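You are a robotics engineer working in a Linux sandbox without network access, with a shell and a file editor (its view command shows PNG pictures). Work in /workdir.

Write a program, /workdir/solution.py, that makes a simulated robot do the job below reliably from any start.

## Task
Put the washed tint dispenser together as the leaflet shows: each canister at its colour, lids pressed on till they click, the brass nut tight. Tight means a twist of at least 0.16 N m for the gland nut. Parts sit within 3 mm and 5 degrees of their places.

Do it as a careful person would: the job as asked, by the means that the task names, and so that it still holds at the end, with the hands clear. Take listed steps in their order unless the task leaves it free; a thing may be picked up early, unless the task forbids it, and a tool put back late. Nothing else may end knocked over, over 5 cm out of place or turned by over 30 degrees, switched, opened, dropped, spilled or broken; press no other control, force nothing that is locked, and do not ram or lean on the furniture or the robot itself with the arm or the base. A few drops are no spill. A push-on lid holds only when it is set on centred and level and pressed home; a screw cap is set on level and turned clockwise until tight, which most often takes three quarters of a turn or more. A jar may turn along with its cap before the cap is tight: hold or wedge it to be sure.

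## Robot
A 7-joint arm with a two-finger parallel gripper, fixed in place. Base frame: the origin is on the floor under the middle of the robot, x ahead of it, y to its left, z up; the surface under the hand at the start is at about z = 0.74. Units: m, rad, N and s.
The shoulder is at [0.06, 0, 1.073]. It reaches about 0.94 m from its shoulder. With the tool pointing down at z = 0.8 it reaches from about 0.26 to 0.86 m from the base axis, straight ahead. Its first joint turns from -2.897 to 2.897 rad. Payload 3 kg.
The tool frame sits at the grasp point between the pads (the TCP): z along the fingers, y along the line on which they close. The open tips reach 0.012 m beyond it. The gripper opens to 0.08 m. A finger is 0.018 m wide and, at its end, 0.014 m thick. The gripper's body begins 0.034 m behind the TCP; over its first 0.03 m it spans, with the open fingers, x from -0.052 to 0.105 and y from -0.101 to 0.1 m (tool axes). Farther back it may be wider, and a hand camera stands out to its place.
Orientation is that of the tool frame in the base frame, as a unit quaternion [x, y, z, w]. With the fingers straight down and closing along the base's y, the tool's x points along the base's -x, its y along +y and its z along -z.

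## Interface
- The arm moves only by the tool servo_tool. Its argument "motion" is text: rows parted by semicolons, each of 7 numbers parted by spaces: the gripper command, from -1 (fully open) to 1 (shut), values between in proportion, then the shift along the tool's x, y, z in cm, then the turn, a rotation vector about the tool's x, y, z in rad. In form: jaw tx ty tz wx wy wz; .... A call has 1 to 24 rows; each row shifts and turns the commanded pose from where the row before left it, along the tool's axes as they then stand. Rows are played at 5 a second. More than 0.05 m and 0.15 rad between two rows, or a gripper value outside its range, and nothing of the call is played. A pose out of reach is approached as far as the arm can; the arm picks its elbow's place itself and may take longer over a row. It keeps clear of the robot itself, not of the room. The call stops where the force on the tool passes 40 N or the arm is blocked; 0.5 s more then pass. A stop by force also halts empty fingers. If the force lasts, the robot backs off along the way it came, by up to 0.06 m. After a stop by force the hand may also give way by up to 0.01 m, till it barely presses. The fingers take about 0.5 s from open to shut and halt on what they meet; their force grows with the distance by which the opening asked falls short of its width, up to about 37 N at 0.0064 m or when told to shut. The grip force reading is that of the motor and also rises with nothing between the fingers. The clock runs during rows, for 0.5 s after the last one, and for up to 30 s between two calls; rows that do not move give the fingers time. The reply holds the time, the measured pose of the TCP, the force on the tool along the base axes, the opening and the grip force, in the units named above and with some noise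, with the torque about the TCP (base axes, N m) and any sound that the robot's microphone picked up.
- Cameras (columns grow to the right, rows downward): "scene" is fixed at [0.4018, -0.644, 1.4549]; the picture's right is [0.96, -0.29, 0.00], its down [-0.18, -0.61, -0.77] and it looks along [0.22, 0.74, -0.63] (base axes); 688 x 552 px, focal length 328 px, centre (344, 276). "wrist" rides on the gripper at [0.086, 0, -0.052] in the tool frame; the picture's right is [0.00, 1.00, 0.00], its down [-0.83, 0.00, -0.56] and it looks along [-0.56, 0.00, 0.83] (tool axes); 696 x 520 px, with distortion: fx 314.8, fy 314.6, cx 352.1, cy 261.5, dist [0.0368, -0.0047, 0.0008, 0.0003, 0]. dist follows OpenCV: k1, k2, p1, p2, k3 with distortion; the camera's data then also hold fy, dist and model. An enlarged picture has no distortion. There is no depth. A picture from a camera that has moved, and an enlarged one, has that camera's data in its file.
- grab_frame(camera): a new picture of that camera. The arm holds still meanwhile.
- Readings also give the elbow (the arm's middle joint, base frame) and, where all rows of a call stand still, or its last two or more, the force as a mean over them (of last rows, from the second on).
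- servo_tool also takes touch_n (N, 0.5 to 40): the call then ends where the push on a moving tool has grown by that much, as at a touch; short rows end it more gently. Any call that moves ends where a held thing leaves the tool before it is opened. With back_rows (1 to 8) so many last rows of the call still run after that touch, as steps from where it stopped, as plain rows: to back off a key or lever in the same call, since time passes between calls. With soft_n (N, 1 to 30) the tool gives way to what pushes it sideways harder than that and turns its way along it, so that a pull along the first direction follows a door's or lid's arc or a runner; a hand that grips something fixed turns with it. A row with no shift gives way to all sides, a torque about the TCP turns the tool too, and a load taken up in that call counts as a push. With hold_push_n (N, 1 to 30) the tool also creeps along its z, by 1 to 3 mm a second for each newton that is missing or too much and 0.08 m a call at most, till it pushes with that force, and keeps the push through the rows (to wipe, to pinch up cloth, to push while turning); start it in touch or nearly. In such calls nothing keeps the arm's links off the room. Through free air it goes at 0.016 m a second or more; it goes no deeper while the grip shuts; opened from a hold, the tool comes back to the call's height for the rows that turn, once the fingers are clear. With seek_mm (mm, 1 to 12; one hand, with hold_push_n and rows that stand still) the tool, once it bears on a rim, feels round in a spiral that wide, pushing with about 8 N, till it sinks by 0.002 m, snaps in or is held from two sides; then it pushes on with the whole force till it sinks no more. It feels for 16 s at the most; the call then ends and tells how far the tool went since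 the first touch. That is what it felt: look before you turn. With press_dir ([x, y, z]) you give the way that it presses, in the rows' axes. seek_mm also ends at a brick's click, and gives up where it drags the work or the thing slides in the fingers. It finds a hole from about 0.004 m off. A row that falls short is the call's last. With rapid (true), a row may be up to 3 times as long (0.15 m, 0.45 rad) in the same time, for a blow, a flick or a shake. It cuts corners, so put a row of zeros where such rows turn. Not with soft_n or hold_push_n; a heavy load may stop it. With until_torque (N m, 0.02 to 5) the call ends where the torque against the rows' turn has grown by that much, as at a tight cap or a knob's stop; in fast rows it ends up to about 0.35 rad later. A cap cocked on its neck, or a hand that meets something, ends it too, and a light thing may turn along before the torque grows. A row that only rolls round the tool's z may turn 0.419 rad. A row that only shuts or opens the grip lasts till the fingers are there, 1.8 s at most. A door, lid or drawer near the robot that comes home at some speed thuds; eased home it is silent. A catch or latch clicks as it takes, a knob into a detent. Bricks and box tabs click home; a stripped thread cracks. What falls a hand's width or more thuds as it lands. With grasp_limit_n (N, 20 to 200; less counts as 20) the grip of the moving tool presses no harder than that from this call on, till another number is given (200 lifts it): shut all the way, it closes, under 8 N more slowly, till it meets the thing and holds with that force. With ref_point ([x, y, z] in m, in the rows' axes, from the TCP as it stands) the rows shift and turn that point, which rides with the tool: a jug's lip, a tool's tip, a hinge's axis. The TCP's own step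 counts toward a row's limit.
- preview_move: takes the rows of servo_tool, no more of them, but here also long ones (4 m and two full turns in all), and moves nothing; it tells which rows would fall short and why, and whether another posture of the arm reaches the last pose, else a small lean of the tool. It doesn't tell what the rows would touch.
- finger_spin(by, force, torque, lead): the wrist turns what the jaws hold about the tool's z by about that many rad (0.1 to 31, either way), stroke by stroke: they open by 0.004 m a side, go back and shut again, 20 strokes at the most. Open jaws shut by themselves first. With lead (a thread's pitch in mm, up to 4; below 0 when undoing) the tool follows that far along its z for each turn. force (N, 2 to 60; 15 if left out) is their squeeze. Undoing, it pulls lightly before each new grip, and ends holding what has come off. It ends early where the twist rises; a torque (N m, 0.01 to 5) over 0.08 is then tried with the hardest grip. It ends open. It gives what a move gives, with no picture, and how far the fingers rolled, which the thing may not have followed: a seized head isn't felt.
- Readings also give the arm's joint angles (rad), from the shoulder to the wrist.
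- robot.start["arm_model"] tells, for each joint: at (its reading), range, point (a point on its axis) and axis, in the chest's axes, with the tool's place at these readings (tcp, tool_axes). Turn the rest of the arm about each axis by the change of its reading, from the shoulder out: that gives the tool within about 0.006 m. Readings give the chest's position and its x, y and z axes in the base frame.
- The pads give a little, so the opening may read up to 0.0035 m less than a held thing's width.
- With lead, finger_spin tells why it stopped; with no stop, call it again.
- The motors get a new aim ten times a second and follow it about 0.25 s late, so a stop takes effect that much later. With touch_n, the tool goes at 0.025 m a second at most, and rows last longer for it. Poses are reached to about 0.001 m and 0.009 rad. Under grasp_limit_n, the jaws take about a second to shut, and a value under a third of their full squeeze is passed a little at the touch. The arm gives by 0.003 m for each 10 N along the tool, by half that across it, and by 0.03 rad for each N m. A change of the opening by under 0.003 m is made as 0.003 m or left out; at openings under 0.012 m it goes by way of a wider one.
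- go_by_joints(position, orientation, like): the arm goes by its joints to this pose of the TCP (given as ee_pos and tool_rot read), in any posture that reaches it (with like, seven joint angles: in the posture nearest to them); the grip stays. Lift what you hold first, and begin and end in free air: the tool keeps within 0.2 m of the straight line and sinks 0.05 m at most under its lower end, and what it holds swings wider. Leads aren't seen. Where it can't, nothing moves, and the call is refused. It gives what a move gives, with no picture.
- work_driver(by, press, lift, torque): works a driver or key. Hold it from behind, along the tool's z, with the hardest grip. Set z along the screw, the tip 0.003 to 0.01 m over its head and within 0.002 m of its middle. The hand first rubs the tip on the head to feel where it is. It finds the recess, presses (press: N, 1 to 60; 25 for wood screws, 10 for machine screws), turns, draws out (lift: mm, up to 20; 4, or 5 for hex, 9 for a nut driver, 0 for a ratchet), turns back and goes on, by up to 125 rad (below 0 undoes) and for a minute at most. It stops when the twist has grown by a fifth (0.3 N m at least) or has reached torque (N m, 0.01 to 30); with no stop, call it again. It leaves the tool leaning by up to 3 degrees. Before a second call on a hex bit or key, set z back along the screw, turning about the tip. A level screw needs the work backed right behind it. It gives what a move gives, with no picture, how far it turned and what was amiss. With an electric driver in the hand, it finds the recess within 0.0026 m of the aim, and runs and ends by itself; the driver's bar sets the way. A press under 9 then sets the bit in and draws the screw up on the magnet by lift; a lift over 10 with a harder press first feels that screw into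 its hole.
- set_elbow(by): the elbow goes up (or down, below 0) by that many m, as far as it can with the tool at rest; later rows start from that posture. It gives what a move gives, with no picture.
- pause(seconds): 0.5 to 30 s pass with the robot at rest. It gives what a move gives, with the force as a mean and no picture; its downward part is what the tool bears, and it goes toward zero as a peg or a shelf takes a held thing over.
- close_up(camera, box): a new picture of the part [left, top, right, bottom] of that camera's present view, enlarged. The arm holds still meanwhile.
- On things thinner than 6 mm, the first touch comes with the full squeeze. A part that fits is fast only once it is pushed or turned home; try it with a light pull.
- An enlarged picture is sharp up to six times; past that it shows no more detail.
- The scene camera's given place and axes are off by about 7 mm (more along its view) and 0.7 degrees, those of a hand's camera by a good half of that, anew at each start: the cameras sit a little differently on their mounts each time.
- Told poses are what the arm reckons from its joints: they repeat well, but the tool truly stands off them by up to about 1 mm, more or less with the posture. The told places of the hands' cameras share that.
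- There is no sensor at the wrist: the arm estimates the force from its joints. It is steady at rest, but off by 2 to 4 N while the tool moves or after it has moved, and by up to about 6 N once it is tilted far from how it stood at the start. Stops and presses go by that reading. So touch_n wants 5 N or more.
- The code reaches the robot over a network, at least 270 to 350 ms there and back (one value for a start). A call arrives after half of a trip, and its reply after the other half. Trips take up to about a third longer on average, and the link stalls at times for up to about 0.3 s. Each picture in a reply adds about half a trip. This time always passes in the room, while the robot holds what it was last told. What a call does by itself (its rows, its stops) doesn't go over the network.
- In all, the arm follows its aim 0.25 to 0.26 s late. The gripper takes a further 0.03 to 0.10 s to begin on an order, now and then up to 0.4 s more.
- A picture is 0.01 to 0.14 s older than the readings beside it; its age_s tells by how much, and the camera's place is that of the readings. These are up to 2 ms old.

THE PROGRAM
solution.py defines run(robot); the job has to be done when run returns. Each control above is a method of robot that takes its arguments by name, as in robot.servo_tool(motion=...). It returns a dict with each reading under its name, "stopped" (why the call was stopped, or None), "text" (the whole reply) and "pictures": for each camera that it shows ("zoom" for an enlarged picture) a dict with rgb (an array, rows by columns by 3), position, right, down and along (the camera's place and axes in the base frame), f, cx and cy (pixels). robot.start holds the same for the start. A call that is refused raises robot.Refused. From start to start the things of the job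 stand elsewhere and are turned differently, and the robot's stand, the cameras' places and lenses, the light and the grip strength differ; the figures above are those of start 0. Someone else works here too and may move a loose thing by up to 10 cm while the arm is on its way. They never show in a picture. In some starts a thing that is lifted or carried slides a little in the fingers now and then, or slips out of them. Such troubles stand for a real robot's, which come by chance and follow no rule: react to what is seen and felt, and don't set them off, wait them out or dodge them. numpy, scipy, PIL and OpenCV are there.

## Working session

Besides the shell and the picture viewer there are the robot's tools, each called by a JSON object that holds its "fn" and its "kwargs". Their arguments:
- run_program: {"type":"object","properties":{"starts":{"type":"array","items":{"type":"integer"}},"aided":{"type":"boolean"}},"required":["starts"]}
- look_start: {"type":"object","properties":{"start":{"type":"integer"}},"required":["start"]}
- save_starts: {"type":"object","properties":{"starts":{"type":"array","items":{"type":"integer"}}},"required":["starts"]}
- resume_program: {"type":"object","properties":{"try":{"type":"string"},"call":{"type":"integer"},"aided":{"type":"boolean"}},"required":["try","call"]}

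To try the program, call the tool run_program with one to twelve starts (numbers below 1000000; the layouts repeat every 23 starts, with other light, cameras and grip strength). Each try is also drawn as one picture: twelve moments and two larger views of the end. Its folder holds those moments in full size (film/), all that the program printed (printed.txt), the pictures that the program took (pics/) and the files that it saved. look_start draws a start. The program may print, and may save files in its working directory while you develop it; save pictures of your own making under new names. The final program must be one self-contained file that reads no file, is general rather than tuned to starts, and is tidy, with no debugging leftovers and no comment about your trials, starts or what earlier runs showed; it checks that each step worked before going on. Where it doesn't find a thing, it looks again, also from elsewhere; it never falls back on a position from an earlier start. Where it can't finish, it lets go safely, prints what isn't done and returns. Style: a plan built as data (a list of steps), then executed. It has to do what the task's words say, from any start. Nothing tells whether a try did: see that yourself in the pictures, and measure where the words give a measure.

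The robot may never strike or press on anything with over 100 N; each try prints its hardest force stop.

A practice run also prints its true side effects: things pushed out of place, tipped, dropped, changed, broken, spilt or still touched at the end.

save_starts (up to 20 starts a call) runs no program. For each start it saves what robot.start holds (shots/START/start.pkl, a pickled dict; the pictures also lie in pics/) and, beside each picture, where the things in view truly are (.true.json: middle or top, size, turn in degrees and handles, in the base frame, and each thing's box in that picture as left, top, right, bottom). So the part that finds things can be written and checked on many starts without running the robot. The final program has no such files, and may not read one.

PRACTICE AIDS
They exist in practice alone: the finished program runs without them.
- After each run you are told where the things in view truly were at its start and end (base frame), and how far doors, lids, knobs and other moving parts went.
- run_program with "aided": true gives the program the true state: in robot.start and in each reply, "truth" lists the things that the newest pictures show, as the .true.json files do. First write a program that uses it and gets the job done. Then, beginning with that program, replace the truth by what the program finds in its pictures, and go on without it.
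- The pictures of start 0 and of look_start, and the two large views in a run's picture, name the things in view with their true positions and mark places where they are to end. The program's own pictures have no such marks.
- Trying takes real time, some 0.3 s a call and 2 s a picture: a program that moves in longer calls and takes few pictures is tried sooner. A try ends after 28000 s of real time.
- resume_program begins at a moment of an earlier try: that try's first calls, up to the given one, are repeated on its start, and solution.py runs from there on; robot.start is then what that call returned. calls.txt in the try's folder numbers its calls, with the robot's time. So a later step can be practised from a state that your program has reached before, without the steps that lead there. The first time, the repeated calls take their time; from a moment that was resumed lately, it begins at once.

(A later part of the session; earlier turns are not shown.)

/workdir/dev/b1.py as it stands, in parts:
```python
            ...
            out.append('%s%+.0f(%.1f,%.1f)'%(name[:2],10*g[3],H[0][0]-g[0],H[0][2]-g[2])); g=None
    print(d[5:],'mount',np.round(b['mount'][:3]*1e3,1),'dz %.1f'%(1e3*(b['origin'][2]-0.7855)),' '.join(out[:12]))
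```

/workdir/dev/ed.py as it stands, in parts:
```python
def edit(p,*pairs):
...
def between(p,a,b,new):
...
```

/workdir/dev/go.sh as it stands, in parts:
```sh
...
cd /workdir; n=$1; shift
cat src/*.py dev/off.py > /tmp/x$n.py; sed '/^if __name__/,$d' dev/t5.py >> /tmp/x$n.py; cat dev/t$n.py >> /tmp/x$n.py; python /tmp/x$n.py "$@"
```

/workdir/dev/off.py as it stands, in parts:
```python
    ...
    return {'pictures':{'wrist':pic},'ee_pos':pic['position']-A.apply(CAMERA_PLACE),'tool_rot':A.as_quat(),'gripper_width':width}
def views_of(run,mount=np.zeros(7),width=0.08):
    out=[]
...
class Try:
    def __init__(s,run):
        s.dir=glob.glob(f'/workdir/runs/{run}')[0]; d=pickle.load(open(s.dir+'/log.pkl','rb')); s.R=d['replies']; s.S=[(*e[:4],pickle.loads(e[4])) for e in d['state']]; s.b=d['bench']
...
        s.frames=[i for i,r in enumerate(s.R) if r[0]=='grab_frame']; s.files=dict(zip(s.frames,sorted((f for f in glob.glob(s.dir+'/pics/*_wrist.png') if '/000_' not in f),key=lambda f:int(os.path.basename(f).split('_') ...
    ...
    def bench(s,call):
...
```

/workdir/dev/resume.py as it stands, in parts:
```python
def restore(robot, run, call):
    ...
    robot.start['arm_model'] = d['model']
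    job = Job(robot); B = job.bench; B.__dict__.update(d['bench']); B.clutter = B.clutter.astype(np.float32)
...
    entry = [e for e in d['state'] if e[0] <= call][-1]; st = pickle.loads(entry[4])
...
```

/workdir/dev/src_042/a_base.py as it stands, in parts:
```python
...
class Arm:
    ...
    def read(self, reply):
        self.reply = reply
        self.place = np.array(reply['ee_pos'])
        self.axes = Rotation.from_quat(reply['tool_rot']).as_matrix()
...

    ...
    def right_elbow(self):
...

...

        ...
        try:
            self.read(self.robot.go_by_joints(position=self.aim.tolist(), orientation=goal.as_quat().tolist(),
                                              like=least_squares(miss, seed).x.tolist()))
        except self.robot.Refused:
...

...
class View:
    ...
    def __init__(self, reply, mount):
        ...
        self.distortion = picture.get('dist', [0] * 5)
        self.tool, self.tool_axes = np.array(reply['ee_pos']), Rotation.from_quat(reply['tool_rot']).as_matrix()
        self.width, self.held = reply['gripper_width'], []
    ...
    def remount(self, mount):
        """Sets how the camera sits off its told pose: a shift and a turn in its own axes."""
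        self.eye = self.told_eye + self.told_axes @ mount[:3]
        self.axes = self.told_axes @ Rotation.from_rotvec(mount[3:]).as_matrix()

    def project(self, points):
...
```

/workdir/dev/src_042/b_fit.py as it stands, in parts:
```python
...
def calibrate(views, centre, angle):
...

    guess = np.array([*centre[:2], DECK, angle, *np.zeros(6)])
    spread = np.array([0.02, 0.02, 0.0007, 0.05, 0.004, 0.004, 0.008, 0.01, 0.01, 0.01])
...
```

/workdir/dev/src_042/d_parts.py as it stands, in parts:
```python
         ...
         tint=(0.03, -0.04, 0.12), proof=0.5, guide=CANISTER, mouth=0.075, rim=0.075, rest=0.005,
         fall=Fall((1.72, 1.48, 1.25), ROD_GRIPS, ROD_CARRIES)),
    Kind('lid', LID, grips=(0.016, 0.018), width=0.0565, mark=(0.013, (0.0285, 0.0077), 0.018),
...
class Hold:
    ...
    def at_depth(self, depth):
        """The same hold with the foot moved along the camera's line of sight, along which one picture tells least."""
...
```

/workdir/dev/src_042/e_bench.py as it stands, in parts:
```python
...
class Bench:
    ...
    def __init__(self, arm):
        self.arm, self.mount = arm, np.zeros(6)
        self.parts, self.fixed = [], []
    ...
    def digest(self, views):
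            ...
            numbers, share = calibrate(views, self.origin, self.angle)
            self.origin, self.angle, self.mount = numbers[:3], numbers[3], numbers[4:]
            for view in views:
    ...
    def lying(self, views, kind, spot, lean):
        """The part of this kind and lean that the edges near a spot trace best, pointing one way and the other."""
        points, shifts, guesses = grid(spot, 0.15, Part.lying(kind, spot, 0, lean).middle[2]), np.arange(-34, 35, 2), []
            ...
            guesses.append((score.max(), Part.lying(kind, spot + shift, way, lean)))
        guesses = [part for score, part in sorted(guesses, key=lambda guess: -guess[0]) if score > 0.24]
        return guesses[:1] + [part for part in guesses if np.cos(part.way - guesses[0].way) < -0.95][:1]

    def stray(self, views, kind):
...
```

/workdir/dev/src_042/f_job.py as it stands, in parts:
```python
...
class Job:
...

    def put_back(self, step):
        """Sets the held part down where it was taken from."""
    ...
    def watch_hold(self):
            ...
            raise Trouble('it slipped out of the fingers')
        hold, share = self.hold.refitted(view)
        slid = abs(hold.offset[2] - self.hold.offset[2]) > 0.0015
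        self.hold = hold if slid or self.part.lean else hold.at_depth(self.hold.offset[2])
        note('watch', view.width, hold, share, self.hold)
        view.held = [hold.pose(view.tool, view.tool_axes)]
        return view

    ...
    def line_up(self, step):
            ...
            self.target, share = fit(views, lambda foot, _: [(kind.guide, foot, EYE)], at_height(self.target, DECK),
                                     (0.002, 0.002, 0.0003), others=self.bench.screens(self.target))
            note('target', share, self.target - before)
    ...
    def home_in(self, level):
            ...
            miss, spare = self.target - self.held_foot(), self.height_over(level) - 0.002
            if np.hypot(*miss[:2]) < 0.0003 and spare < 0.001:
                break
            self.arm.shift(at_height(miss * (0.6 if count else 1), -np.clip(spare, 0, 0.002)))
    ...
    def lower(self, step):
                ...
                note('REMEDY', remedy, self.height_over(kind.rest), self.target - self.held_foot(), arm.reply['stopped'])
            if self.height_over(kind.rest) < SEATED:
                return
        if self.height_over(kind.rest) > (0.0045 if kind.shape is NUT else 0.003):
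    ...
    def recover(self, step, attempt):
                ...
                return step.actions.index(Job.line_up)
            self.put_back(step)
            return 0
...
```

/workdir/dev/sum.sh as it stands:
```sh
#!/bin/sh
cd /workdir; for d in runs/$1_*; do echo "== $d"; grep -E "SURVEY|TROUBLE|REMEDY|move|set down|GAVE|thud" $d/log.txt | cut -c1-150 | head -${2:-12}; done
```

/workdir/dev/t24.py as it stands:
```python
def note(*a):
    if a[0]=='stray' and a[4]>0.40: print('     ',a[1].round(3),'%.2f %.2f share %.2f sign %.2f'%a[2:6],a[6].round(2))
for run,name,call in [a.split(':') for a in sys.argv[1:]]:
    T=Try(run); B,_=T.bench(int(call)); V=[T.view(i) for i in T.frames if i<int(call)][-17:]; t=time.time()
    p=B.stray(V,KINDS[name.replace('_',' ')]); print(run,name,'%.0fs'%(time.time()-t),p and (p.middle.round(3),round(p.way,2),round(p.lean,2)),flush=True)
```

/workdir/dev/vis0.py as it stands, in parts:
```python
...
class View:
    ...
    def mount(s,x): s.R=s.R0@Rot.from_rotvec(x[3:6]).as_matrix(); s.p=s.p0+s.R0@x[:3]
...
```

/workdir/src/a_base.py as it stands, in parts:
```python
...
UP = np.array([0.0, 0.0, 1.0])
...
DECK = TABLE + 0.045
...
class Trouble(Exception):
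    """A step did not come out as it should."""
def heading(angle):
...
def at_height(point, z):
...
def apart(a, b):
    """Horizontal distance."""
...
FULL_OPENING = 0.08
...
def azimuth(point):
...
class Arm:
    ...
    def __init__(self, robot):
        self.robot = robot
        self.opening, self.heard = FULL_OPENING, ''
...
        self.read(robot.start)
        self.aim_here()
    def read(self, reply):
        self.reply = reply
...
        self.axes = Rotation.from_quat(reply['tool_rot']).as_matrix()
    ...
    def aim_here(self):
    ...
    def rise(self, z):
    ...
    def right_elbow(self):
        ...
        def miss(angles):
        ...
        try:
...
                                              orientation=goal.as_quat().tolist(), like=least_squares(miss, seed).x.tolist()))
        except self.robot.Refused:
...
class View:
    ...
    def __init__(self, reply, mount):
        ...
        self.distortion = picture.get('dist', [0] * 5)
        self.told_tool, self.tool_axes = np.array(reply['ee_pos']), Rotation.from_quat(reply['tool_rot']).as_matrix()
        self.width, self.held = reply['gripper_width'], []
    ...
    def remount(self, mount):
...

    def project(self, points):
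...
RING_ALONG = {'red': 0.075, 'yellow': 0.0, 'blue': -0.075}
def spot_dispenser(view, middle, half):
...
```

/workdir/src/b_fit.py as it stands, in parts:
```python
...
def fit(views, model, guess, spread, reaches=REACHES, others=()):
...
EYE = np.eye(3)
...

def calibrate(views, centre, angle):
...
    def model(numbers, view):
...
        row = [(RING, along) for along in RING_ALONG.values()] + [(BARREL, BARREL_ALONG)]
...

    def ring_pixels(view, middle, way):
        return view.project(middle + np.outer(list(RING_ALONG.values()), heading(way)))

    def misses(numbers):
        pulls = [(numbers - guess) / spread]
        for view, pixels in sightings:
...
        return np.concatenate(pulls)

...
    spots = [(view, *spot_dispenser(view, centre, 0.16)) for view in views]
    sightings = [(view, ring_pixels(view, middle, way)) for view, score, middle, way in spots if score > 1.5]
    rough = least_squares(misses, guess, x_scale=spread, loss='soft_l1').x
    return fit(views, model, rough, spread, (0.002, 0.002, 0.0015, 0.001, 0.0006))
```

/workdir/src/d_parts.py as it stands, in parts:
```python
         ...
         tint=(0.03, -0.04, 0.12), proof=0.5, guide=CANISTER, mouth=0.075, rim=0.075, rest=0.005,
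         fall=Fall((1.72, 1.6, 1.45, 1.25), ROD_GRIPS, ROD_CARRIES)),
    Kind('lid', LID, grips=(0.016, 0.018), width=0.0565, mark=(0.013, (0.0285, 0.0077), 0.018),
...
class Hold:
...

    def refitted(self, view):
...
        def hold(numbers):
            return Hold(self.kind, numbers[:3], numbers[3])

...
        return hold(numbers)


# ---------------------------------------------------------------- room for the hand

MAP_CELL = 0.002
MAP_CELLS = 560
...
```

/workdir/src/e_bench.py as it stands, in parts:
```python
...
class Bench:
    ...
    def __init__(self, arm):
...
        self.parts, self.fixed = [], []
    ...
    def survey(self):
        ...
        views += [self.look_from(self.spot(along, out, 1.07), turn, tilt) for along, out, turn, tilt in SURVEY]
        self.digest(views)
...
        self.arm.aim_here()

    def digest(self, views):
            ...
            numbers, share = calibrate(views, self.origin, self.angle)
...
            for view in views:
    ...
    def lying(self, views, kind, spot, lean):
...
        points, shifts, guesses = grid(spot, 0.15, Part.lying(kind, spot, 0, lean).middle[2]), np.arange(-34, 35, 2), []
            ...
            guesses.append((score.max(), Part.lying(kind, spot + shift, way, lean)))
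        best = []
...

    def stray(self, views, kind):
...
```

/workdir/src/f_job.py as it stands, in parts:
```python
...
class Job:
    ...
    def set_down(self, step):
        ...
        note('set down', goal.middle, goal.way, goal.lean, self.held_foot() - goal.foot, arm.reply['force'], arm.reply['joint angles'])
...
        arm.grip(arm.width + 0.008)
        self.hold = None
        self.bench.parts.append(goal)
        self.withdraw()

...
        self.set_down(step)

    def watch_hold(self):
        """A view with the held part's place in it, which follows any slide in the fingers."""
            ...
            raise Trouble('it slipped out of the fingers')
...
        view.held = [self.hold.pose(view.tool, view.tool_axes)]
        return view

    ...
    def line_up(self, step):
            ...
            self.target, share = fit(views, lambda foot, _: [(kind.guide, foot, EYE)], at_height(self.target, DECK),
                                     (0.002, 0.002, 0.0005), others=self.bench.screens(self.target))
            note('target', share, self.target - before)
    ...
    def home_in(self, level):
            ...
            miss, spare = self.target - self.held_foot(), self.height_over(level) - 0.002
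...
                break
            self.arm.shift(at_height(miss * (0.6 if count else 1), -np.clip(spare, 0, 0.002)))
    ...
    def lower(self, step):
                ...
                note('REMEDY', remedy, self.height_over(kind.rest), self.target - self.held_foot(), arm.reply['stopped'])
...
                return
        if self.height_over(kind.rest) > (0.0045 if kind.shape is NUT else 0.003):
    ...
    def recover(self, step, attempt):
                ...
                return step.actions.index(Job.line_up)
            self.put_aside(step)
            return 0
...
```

```bash
cd /workdir && rm -rf dev/src_042 && cp -r src dev/src_042 && python - <<'E'
import sys; sys.path.insert(0,'dev')
from ed import *
edit('src/a_base.py',
("""        self.opening, self.heard = FULL_OPENING, ''
""","""        self.opening, self.heard = FULL_OPENING, ''
        self.height_error = 0.0    # by how much the told poses are too high
"""),
("self.place = np.array(reply['ee_pos'])","self.place = reply['ee_pos'] - self.height_error * UP"),
("""            self.read(self.robot.go_by_joints(position=self.aim.tolist(), orientation=goal.as_quat().tolist(),
                                              like=""","""            self.read(self.robot.go_by_joints(position=(self.aim + self.height_error * UP).tolist(),
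                                              orientation=goal.as_quat().tolist(), like="""),
("self.tool, self.tool_axes = np.array(reply['ee_pos'])","self.told_tool, self.tool_axes = np.array(reply['ee_pos'])"),
('''        """Sets how the camera sits off its told pose: a shift and a turn in its own axes."""
        self.eye = self.told_eye + self.told_axes @ mount[:3]
        self.axes = self.told_axes @ Rotation.from_rotvec(mount[3:]).as_matrix()
''','''        """Sets how the camera sits off its told pose: a shift and a turn in its own axes, and the arm's height error."""
        self.tool = self.told_tool - mount[6] * UP
        self.eye = self.told_eye + self.told_axes @ mount[:3] - mount[6] * UP
        self.axes = self.told_axes @ Rotation.from_rotvec(mount[3:6]).as_matrix()
'''))
between('src/b_fit.py','def calibrate(',None,'''def calibrate(views, centre, angle):
    """Finds the dispenser's place (x, y) and heading together with the way the camera sits on the hand."""
    def model(numbers, view):
        view.remount(numbers[3:])
        row = [(RING, along) for along in RING_ALONG.values()] + [(BARREL, BARREL_ALONG)]
        return [(shape, at_height(numbers, DECK) + along * heading(numbers[2]), EYE) for shape, along in row]

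    def ring_pixels(view, middle, way):
        return view.project(middle + np.outer(list(RING_ALONG.values()), heading(way)))

    def misses(numbers):
        pulls = [(numbers - guess) / spread]
        for view, pixels in sightings:
            view.remount(numbers[3:])
            pulls.append((ring_pixels(view, at_height(numbers, DECK + RING_HEIGHT), numbers[2]) - pixels).ravel() / 1.5)
        return np.concatenate(pulls)

    guess = np.array([*centre[:2], angle, *np.zeros(7)])
    spread = np.array([0.02, 0.02, 0.05, 0.004, 0.004, 0.008, 0.01, 0.01, 0.01, 0.0007])
    spots = [(view, *spot_dispenser(view, centre, 0.16)) for view in views]
    sightings = [(view, ring_pixels(view, middle, way)) for view, score, middle, way in spots if score > 1.5]
    rough = least_squares(misses, guess, x_scale=spread, loss='soft_l1').x
    return fit(views, model, rough, spread, (0.002, 0.002, 0.0015, 0.001, 0.0006))
''')
between('src/d_parts.py','    def refitted(','\n\n# ---------------------------------------------------------------- room','''    def refitted(self, view):
        """The hold as a view shows it, also where the part has slid down in the fingers."""
        def hold(numbers):
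            return Hold(self.kind, numbers[:3], numbers[3])

        down = -UP @ self.pose(view.tool, view.tool_axes)[2]
        fits = [fit([view], lambda numbers, _: [hold(numbers).pose(view.tool, view.tool_axes)],
                    [*(self.offset + slide * down), self.tilt], (0.002, 0.001, 0.002, 0.02)) for slide in np.arange(0, 0.016, 0.003)]
        numbers, share = max(fits, key=lambda entry: entry[1] - 12 * np.linalg.norm(entry[0][:3] - self.offset))
        note('watch', view.width, hold(numbers), share, [round(float(entry[1]), 2) for entry in fits])
        return hold(numbers)
''')
edit('src/d_parts.py',("Fall((1.72, 1.48, 1.25)","Fall((1.72, 1.6, 1.45, 1.25)"))
edit('src/e_bench.py',
("self.arm, self.mount = arm, np.zeros(6)","self.arm, self.mount = arm, np.zeros(7)"),
("self.origin, self.angle, self.mount = numbers[:3], numbers[3], numbers[4:]","self.origin, self.angle, self.mount = at_height(numbers, DECK), numbers[2], numbers[3:]"),
("""        self.digest(views)
""","""        self.digest(views)
        self.arm.height_error = self.mount[6]
        self.arm.read(self.arm.reply)
        self.arm.aim_here()
"""),
('''"""The part of this kind and lean that the edges near a spot trace best, pointing one way and the other."""''','''"""The different parts of this kind and lean that the edges near a spot trace best."""'''),
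("""        guesses = [part for score, part in sorted(guesses, key=lambda guess: -guess[0]) if score > 0.24]
        return guesses[:1] + [part for part in guesses if np.cos(part.way - guesses[0].way) < -0.95][:1]
""","""        best = []
        for score, part in sorted(guesses, key=lambda guess: -guess[0]):
            if score > 0.24 and all(apart(part.middle, other.middle) > 0.02 or np.cos(part.way - other.way) < 0 for other in best):
                best.append(part)
        return best[:6]
"""))
edit('src/f_job.py',
("""        hold, share = self.hold.refitted(view)
        slid = abs(hold.offset[2] - self.hold.offset[2]) > 0.0015
        self.hold = hold if slid or self.part.lean else hold.at_depth(self.hold.offset[2])
        note('watch', view.width, hold, share, self.hold)
        view.held = [hold.pose(view.tool, view.tool_axes)]
""","""        self.hold = self.hold.refitted(view)
        view.held = [self.hold.pose(view.tool, view.tool_axes)]
"""),
("""        arm.grip(arm.width + 0.008)
        self.hold = None
        self.bench.parts.append(goal)
""","""        if arm.place[2] - point[2] > 0.015:
            self.bench.fixed.append((goal.middle, 0.03, self.held_foot()[2]))
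            raise Trouble('something is in the way of setting it down')
        arm.grip(arm.width + 0.008)
        self.hold = None
        self.bench.parts.append(goal)
"""),
("            if np.hypot(*miss[:2]) < 0.0003 and spare < 0.001:\n","            if (np.hypot(*miss[:2]) < 0.0003 and spare < 0.001) or self.arm.place[2] - self.arm.aim[2] > 0.003:\n"),
("            if self.height_over(kind.rest) < SEATED:\n","            if self.height_over(kind.rest) < SEATED or 'snap' in arm.heard:\n"),
("(0.002, 0.002, 0.0003), others","(0.002, 0.002, 0.0005), others"),
)
between('src/f_job.py','    def put_back(','    def watch_hold(','''    def put_aside(self, step):
        """Sets the held part down on a free spot instead of at the grip's goal."""
        grip, room, lean = self.grip, self.bench.room(None), self.grip.goal.lean
        skin, tilt = hand_points(grip.opening), self.hold.tilt - np.cos(grip.skew) * lean
        goals = [Part.lying(bare(self.hold.kind), spot, azimuth(spot) + 0.5 - grip.skew, lean) for spot in self.bench.free_spots(room)]
        cost, yaw, goal = min(((*best_yaw(room, skin, goal, grip.height, tilt, grip.skew), goal) for goal in goals),
                              key=lambda way: way[0], default=(np.inf, 0, None))
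        if cost == np.inf:
            raise Trouble('there is no room to set it down')
        self.grip = replace(grip, goal=goal, goal_yaw=yaw)
        self.arm.rise(carrying(grip.height))
        self.set_down(step)

''')
s=open('src/f_job.py').read().replace('self.put_back(','self.put_aside('); open('src/f_job.py','w').write(s)
edit('dev/off.py',("def views_of(run,mount=np.zeros(6)","def views_of(run,mount=np.zeros(7)"),
("s.b=d['bench']","s.b=d['bench']\n        if len(s.b['mount'])==6: s.b['mount']=np.r_[s.b['mount'],s.b['origin'][2]-DECK]"))
edit('dev/t5.py',("np.zeros(6)","np.zeros(7)"))
edit('dev/resume.py',("B.clutter = B.clutter.astype(np.float32)","B.clutter = B.clutter.astype(np.float32)\n    if len(B.mount) == 6: B.mount = np.r_[B.mount, B.origin[2] - DECK]\n    job.arm.height_error = B.mount[6]; job.arm.read(job.arm.reply); job.arm.aim_here()"))
E
./build.sh
cat > dev/t31.py <<'E'
import re
OUT=[]
def note(*a): OUT[:]=a
for run in sys.argv[1:]:
    T=Try(run); hold=None
    for l in open(T.dir+'/log.txt'):
        w=l.split()
        if w[1]=='=====': kind=KINDS[' '.join(w[2:-1])]
        if w[1]=='move': kind=KINDS[' '.join(w[2:4]) if w[3]=='canister' else w[2]]
        H=[[float(x) for x in m] for m in re.findall(r'<(\S+) (\S+) (\S+) t(\S+)>',l)]
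        if w[1]=='gripped': hold=Hold(kind,np.array(H[0][:3])/1e3,H[0][3])
        if w[1]=='watch':
            new=hold.refitted(T.view(int(w[0])-1)); d=(new.offset-hold.offset)*1e3
            if np.linalg.norm(d)>2.5 or OUT[3]<0.45 or max(OUT[4])>OUT[3]+0.06: print(run,w[0],kind.name,d.round(1),'%.3f %.2f'%(new.tilt-hold.tilt,OUT[3]),OUT[4])
            hold=new
E
dev/go.sh 31 042_start24 042_start26 042_start28 042_start30 042_start32 042_start33 036_start17 036_start23 041_start17 035_start22 035_start31
```

```text
1466 solution.py
042_start24 251 paddle [ 0.5  0.1 -2.7] -0.013 0.57 [0.5, 0.57, 0.42, 0.23, 0.24, 0.22]
042_start26 915 lid [-1.  -0.2 -4.3] -0.009 0.92 [0.27, 0.92, 0.92, 0.31, 0.27, 0.35]
042_start30 535 nut [-0.1  0.3 -4.1] -0.001 0.95 [0.19, 0.95, 0.95, 0.34, 0.28, 0.35]
036_start17 92 red canister [ 2.7 -0.1 -1.9] -0.002 0.88 [0.88, 0.53, 0.29, 0.29, 0.28, 0.27]
036_start17 209 paddle [ 0.5 -0.1 -2.5] -0.008 0.66 [0.62, 0.66, 0.54, 0.21, 0.23, 0.24]
036_start17 252 paddle [ 0.1 -0.8 -2.8] -0.007 0.56 [0.5, 0.56, 0.36, 0.32, 0.24, 0.24]
036_start17 438 lid [ 1.4 -0.9 -2. ] 0.001 0.94 [0.94, 0.95, 0.24, 0.17, 0.36, 0.33]
036_start23 100 red canister [ 2.1  0.5 -1.6] -0.005 0.81 [0.81, 0.47, 0.34, 0.34, 0.3, 0.28]
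036_start23 512 plunger [ 1.1 -0.5 -3.9] -0.015 0.74 [0.68, 0.74, 0.57, 0.5, 0.6, 0.56]
041_start17 595 yellow canister [0. 0. 0.] 0.000 0.00 [0.0, 0.0, 0.0, 0.0, 0.0, 0.0]
041_start17 624 yellow canister [0. 0. 0.] 0.000 0.00 [0.0, 0.0, 0.0, 0.0, 0.0, 0.0]
041_start17 628 yellow canister [0.2 0.1 0.5] -0.002 0.12 [0.12, 0.11, 0.12, 0.15, 0.15, 0.15]
041_start17 631 yellow canister [-0.5 -0.4  1.6] 0.002 0.14 [0.14, 0.09, 0.19, 0.17, 0.2, 0.18]
035_start31 508 plunger [ 0.4  0.6 -2.8] -0.021 0.80 [0.76, 0.8, 0.53, 0.58, 0.6, 0.6]
```

```bash
cd /workdir && python - <<'E'
import sys; sys.path.insert(0,'dev')
from ed import *
edit('src/d_parts.py',("entry[1] - 12 * np.linalg.norm(entry[0][:3] - self.offset))","entry[1] + 0.12 * (entry is fits[0]))"))
E
./build.sh; dev/go.sh 24 042_start26:paddle:507; sed -i 's/^def note(\*a):$/def note(*a):/' dev/t24.py
```

```text
1466 solution.py
      [0.537 0.356 0.761] 2.04 1.64 share 0.45 sign 0.45 [ 0.01 -0.01]
      [0.538 0.355 0.759] 2.04 1.59 share 0.64 sign 0.64 [ 0.01 -0.01]
042_start26 paddle 77s (array([0.538, 0.355, 0.759]), np.float64(2.04), np.float64(1.59))
```

{"fn": "run_program", "kwargs": {"starts": [26,34,35,36]}}

```text
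start 26: the program ran to its end; ended at 1486 s after 837 calls; force stops 0; side effects: none; picture: runs/043_start26/film.png
truly, at the start (base frame, m): red tint canister middle [0.414, 0.617, 0.777], turned -34.0 degrees; stirring paddle middle [0.884, 0.361, 0.794], turned 88.0 degrees; yellow tint canister middle [0.521, 0.652, 0.777], turned -44.0 degrees; stirring paddle middle [0.649, 0.211, 0.794], turned -116.0 degrees; blue tint canister middle [0.478, 0.51, 0.777], turned -20.0 degrees; stirring paddle middle [0.54, 0.321, 0.794], turned -82.0 degrees; pump plunger middle [0.69, 0.307, 0.801], turned -32.0 degrees; canister lid middle [0.292, 0.433, 0.746], turned -133.0 degrees; canister lid middle [0.401, 0.309, 0.746], turned -124.0 degrees; canister lid middle [0.508, 0.406, 0.746], turned 107.0 degrees; gland nut middle [0.624, 0.437, 0.747], turned 123.0 degrees
truly, at the end (base frame, m): red tint canister middle [0.603, 0.549, 0.822], turned -49.0 degrees; stirring paddle middle [0.656, 0.496, 0.844], turned 51.0 degrees; yellow tint canister middle [0.656, 0.496, 0.822], turned -36.0 degrees; stirring paddle middle [0.602, 0.548, 0.844], turned -94.0 degrees; blue tint canister middle [0.71, 0.444, 0.822], turned 1.0 degrees; stirring paddle middle [0.709, 0.444, 0.844], turned -60.0 degrees; pump plunger middle [0.762, 0.391, 0.841], turned -27.0 degrees; canister lid middle [0.71, 0.444, 0.858], turned -121.0 degrees; canister lid middle [0.656, 0.496, 0.858], turned -104.0 degrees; canister lid middle [0.603, 0.549, 0.858], turned 132.0 degrees; gland nut middle [0.762, 0.391, 0.852], turned 177.0 degrees; plunger holder middle [0.69, 0.307, 0.755], turned -32.0 degrees; leaflet middle [0.755, 0.688, 0.873], turned -37.0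 degrees
paddle (red seat): it slipped out of the fingers
lid (blue seat): it is no longer where it was

start 34: the program ran to its end; ended at 1146 s after 663 calls; force stops 0; side effects: none; picture: runs/043_start34/film.png
truly, at the start (base frame, m): red tint canister middle [0.382, 0.614, 0.777], turned -125.0 degrees; stirring paddle middle [0.609, 0.161, 0.794], turned -92.0 degrees; yellow tint canister middle [0.51, 0.723, 0.777], turned 105.0 degrees; stirring paddle middle [0.595, 0.308, 0.794], turned 59.0 degrees; blue tint canister middle [0.445, 0.454, 0.777], turned -137.0 degrees; stirring paddle middle [0.664, 0.053, 0.794], turned 91.0 degrees; pump plunger middle [0.823, 0.251, 0.801], turned -74.0 degrees; canister lid middle [0.408, 0.523, 0.746], turned 145.0 degrees; canister lid middle [0.313, 0.564, 0.746], turned -132.0 degrees; canister lid middle [0.419, 0.347, 0.746], turned 179.0 degrees; gland nut middle [0.475, 0.233, 0.747], turned 108.0 degrees
truly, at the end (base frame, m): red tint canister middle [0.568, 0.514, 0.822], turned -142.0 degrees; stirring paddle middle [0.62, 0.461, 0.844], turned -71.0 degrees; yellow tint canister middle [0.621, 0.462, 0.822], turned -109.0 degrees; stirring paddle middle [0.568, 0.513, 0.844], turned 75.0 degrees; blue tint canister middle [0.674, 0.408, 0.822], turned -122.0 degrees; stirring paddle middle [0.674, 0.408, 0.844], turned 120.0 degrees; pump plunger middle [0.726, 0.355, 0.841], turned -51.0 degrees; canister lid middle [0.621, 0.462, 0.858], turned 151.0 degrees; canister lid middle [0.674, 0.408, 0.858], turned -156.0 degrees; canister lid middle [0.568, 0.514, 0.858], turned -164.0 degrees; gland nut middle [0.726, 0.356, 0.852], turned 137.0 degrees; leaflet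 middle [0.838, 0.556, 0.873], turned -44.0 degrees; plunger holder middle [0.823, 0.251, 0.755], turned -74.0 degrees
truly, parts that move: light switch rocker turns from -7 (shut) to 7 (open) degrees: 7 at the start, 7 to 7 on the way, 7 at the end

start 35: the program ran to its end; ended at 1174 s after 664 calls; force stops 0; side effects: none; picture: runs/043_start35/film.png
truly, at the start (base frame, m): red tint canister middle [0.411, 0.564, 0.777], turned -121.0 degrees; stirring paddle middle [0.698, 0.113, 0.794], turned -150.0 degrees; yellow tint canister middle [0.5, 0.673, 0.777], turned -137.0 degrees; stirring paddle middle [0.463, 0.212, 0.794], turned 112.0 degrees; blue tint canister middle [0.476, 0.417, 0.777], turned -150.0 degrees; stirring paddle middle [0.599, 0.174, 0.794], turned 21.0 degrees; pump plunger middle [0.741, 0.192, 0.801], turned -13.0 degrees; canister lid middle [0.3, 0.381, 0.746], turned 172.0 degrees; canister lid middle [0.424, 0.314, 0.746], turned -175.0 degrees; canister lid middle [0.566, 0.362, 0.746], turned -139.0 degrees; gland nut middle [0.587, 0.262, 0.747], turned -175.0 degrees; short post middle [0.272, 0.562, 0.783], turned -45.0 degrees; short post middle [0.315, 0.605, 0.783], turned -45.0 degrees; long post middle [0.357, 0.647, 0.811], turned -45.0 degrees; post holder middle [0.336, 0.626, 0.75], turned -45.0 degrees; long post middle [0.4, 0.689, 0.811], turned -45.0 degrees
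truly, at the end (base frame, m): red tint canister middle [0.604, 0.479, 0.822], turned -136.0 degrees; stirring paddle middle [0.711, 0.372, 0.844], turned -131.0 degrees; yellow tint canister middle [0.656, 0.425, 0.822], turned -99.0 degrees; stirring paddle middle [0.656, 0.424, 0.844], turned 122.0 degrees; blue tint canister middle [0.71, 0.373, 0.822], turned -140.0 degrees; stirring paddle middle [0.604, 0.478, 0.844], turned 46.0 degrees; pump plunger middle [0.761, 0.32, 0.841], turned -15.0 degrees; canister lid middle [0.71, 0.373, 0.858], turned 174.0 degrees; canister lid middle [0.656, 0.425, 0.858], turned -149.0 degrees; canister lid middle [0.604, 0.479, 0.858], turned -120.0 degrees; gland nut middle [0.762, 0.32, 0.852], turned -141.0 degrees; plunger holder middle [0.741, 0.192, 0.755], turned -13.0 degrees; leaflet middle [0.787, 0.547, 0.873], turned -41.0 degrees
truly, parts that move: light switch rocker turns from -7 (shut) to 7 (open) degrees: 7 at the start, 7 to 7 on the way, 7 at the end
blue canister (blue seat): it is no longer where it was

start 36: the program ran to its end; ended at 2475 s after 1541 calls; force stops 0; side effects: none; picture: runs/043_start36/film.png
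truly, at the start (base frame, m): red tint canister middle [0.823, -0.027, 0.777], turned -109.0 degrees; stirring paddle middle [0.323, 0.006, 0.794], turned 31.0 degrees; yellow tint canister middle [0.806, -0.188, 0.777], turned -71.0 degrees; stirring paddle middle [0.429, 0.305, 0.794], turned -60.0 degrees; blue tint canister middle [0.762, 0.075, 0.777], turned -161.0 degrees; stirring paddle middle [0.415, 0.047, 0.794], turned 120.0 degrees; pump plunger middle [0.438, 0.16, 0.801], turned -159.0 degrees; canister lid middle [0.72, 0.251, 0.746], turned -14.0 degrees; canister lid middle [0.74, 0.162, 0.746], turned -4.0 degrees; canister lid middle [0.643, 0.13, 0.746], turned 101.0 degrees; gland nut middle [0.476, 0.086, 0.747], turned -180.0 degrees; light switch rocker middle [0.15, -0.334, 1.193], turned to 7.0 degrees (shut -7.0, open 7.0); leaflet middle [0.514, -0.217, 0.873], turned 172.0 degrees
truly, at the end (base frame, m): red tint canister middle [0.662, -0.014, 0.822], turned -86.0 degrees; stirring paddle middle [0.588, -0.013, 0.844], turned 35.0 degrees; yellow tint canister middle [0.587, -0.014, 0.822], turned -102.0 degrees; stirring paddle middle [0.511, -0.016, 0.844], turned -100.0 degrees; blue tint canister middle [0.512, -0.015, 0.822], turned -146.0 degrees; stirring paddle middle [0.661, -0.015, 0.844], turned 173.0 degrees; pump plunger middle [0.438, 0.16, 0.801], turned -159.0 degrees; canister lid middle [0.587, -0.014, 0.858], turned -36.0 degrees; canister lid middle [0.739, 0.142, 0.746], turned 59.0 degrees; canister lid middle [0.662, -0.014, 0.858], turned 65.0 degrees; gland nut middle [0.465, 0.075, 0.747], turned -180.0 degrees; long post middle [0.955, 0.04, 0.811], turned -180.0 degrees; short post middle [0.955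, 0.16, 0.783], turned -180.0 degrees; short post middle [0.955, 0.1, 0.783], turned -180.0 degrees; plunger holder middle [0.438, 0.16, 0.755], turned -159.0 degrees; long post middle [0.955, -0.02, 0.811], turned -180.0 degrees
truly, parts that move: light switch rocker turns from -7 (shut) to 7 (open) degrees: 7 at the start, 7 to 7 on the way, 7 at the end
red canister (red seat): it slipped out of the fingers
red canister (red seat): it slipped out of the fingers
red canister (red seat): something is in the way of setting it down
red canister (red seat): something is in the way of setting it down
lid (yellow seat): it slipped out of the fingers
lid (blue seat): it was not found
lid (blue seat): it was not found
lid (blue seat): it was not found
lid (blue seat): it was not found
lid (blue seat): it was not found
lid (blue seat): it was not found
lid (blue seat): it was not found
lid (blue seat): it was not found
Stopped: it failed again and again. Not done: lid (blue seat), plunger (barrel seat), nut (barrel seat).
```

```bash
cd /workdir && dev/sum.sh 043; sed -i "s/1e3\*(b\['origin'\]\[2\]-0.7855)/1e3*b['mount'][6]/" dev/b1.py; python dev/b1.py 043
```

```text
== runs/043_start26
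72 SURVEY 0.781 11 11
214 HEARD thud
214 TROUBLE it slipped out of the fingers [538.6 320.8 996.8]
366 move paddle [610.9 209.5 754.1] 5.954 1.722 0.439 0 -0.700 0.0860
389 set down [549.9 249.5 794.5] 0.0000 0.0000 [1.0 -0.0 -0.4] [1.6, -1.9, 1.9] [0.421, 0.494, -0.19, 2.232, 1.628, 1.026, -2.635]
554 TROUBLE it is no longer where it was [291.9 431.9 779.5]
661 REMEDY {'force': 10, 'twist': 0.25} 0.0159 [-0.2 -0.8 -15.9] None
664 REMEDY {'force': 10, 'twist': -0.25} 0.0011 [0.6 0.5 -1.1] None
== runs/043_start34
72 SURVEY 0.808 11 18
525 REMEDY {'force': 10, 'twist': 0.25} 0.0211 [0.1 -0.4 -21.1] None
== runs/043_start35
71 SURVEY 0.821 11 13
165 TROUBLE it is no longer where it was [476.6 417.6 840.5]
529 REMEDY {'force': 10, 'twist': 0.25} 0.0279 [-0.4 -0.8 -27.9] None
532 REMEDY {'force': 10, 'twist': -0.25} 0.0161 [-0.2 -0.6 -16.1] None
534 REMEDY {'force': 14, 'seek_mm': 3} -0.0005 [-0.2 0.0 0.5] stopped in row 4: it sank and bears again, or is held from two sides; the commanded pose
== runs/043_start36
73 SURVEY 0.812 11 12
91 TROUBLE it slipped out of the fingers [821.8 -26.4 910.1]
156 move red canister [822.6 39.9 762.6] 1.601 1.575 0.0252 0.0000 0.0000 0.0130
170 TROUBLE it slipped out of the fingers [821.9 15.8 854.2]
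236 move red canister [822.7 31.2 762.0] 1.666 1.575 0.0239 0.0000 -0.1000 0.0130
256 set down [585.9 335.8 765.5] 1.068 1.570 [-0.3 -1.0 47.0] [0.4, -1.5, 0.0] [0.386, 0.588, 0.171, 1.95, -0.216, 0.693, -0.361]
256 TROUBLE something is in the way of setting it down [574.4 313.4 812.7]
264 set down [585.9 235.8 765.5] 0.922 1.570 [-1.0 -0.4 45.1] [0.2, -0.4, 0.8] [0.278, 0.487, 0.124, 2.133, -0.183, 0.611, -0.377]
264 TROUBLE something is in the way of setting it down [570.8 215.9 810.7]
274 set down [536.0 135.8 765.5] 0.778 1.570 [-0.0 -0.4 14.6] [-0.9, -1.6, 2.6] [0.178, 0.408, 0.063, 2.409, -0.169, 0.398, -0.384]
338 move red canister [512.2 108.7 761.1] 0.791 1.604 0.0245 0.0000 -0.1000 0.0620
357 set down [485.9 385.8 765.5] 2.236 1.570 [-0.5 0.6 -0.8] [0.0, -1.1, 3.8] [0.595, 0.637, 0.176, 2.056, -0.396, 0.496, -1.14]
043_start26 mount [ 5.5  0.2 -0.3] dz -0.6 ca+0(1.3,-0.4) ca+1(1.7,-0.6) ca-0(1.0,-0.8) pa-0(-0.1,-0.7) pa-7(-0.3,-0.5) pa+1(0.3,-0.5) li-0(0.5,-0.2) li+0(0.4,-0.3) li-0(0.4,-0.6) pl+1(0.6,-0.5) nu+5(0.9,-0.4)
043_start34 mount [ 1.9 -1.7 -5.6] dz 0.8 ca-0(1.1,-0.2) ca-4(0.3,-0.4) ca-0(0.4,-0.4) pa+0(-0.3,-0.4) pa+0(-0.1,-0.3) pa-0(-0.2,-0.6) li+0(0.5,-0.4) li+0(0.3,-0.2) li+0(0.4,-0.7) pl+1(0.0,-0.5) nu-0(0.3,0.1)
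043_start35 mount [ 1.4  4.2 -4.3] dz 0.6 ca+0(0.2,0.1) ca+1(0.0,-0.3) ca-0(1.0,-0.2) pa+0(0.3,-0.6) pa-0(0.2,-0.2) pa-0(0.7,-0.4) li-0(0.2,0.0) li+0(0.1,-0.4) li+0(0.3,-0.3) pl+0(0.6,-0.3) nu-0(0.5,-0.1)
043_start36 mount [ 0.2  0.8 -1. ] dz -0.8 ca+0(0.3,-0.4) ca+0(0.9,-0.8) ca-0(0.7,-0.4) pa-1(0.2,-0.6) pa-5(0.0,-0.4) pa+0(0.5,-0.8) li-0(0.3,-0.5) li-0(0.5,-0.7) li+0(0.5,-0.9)
```

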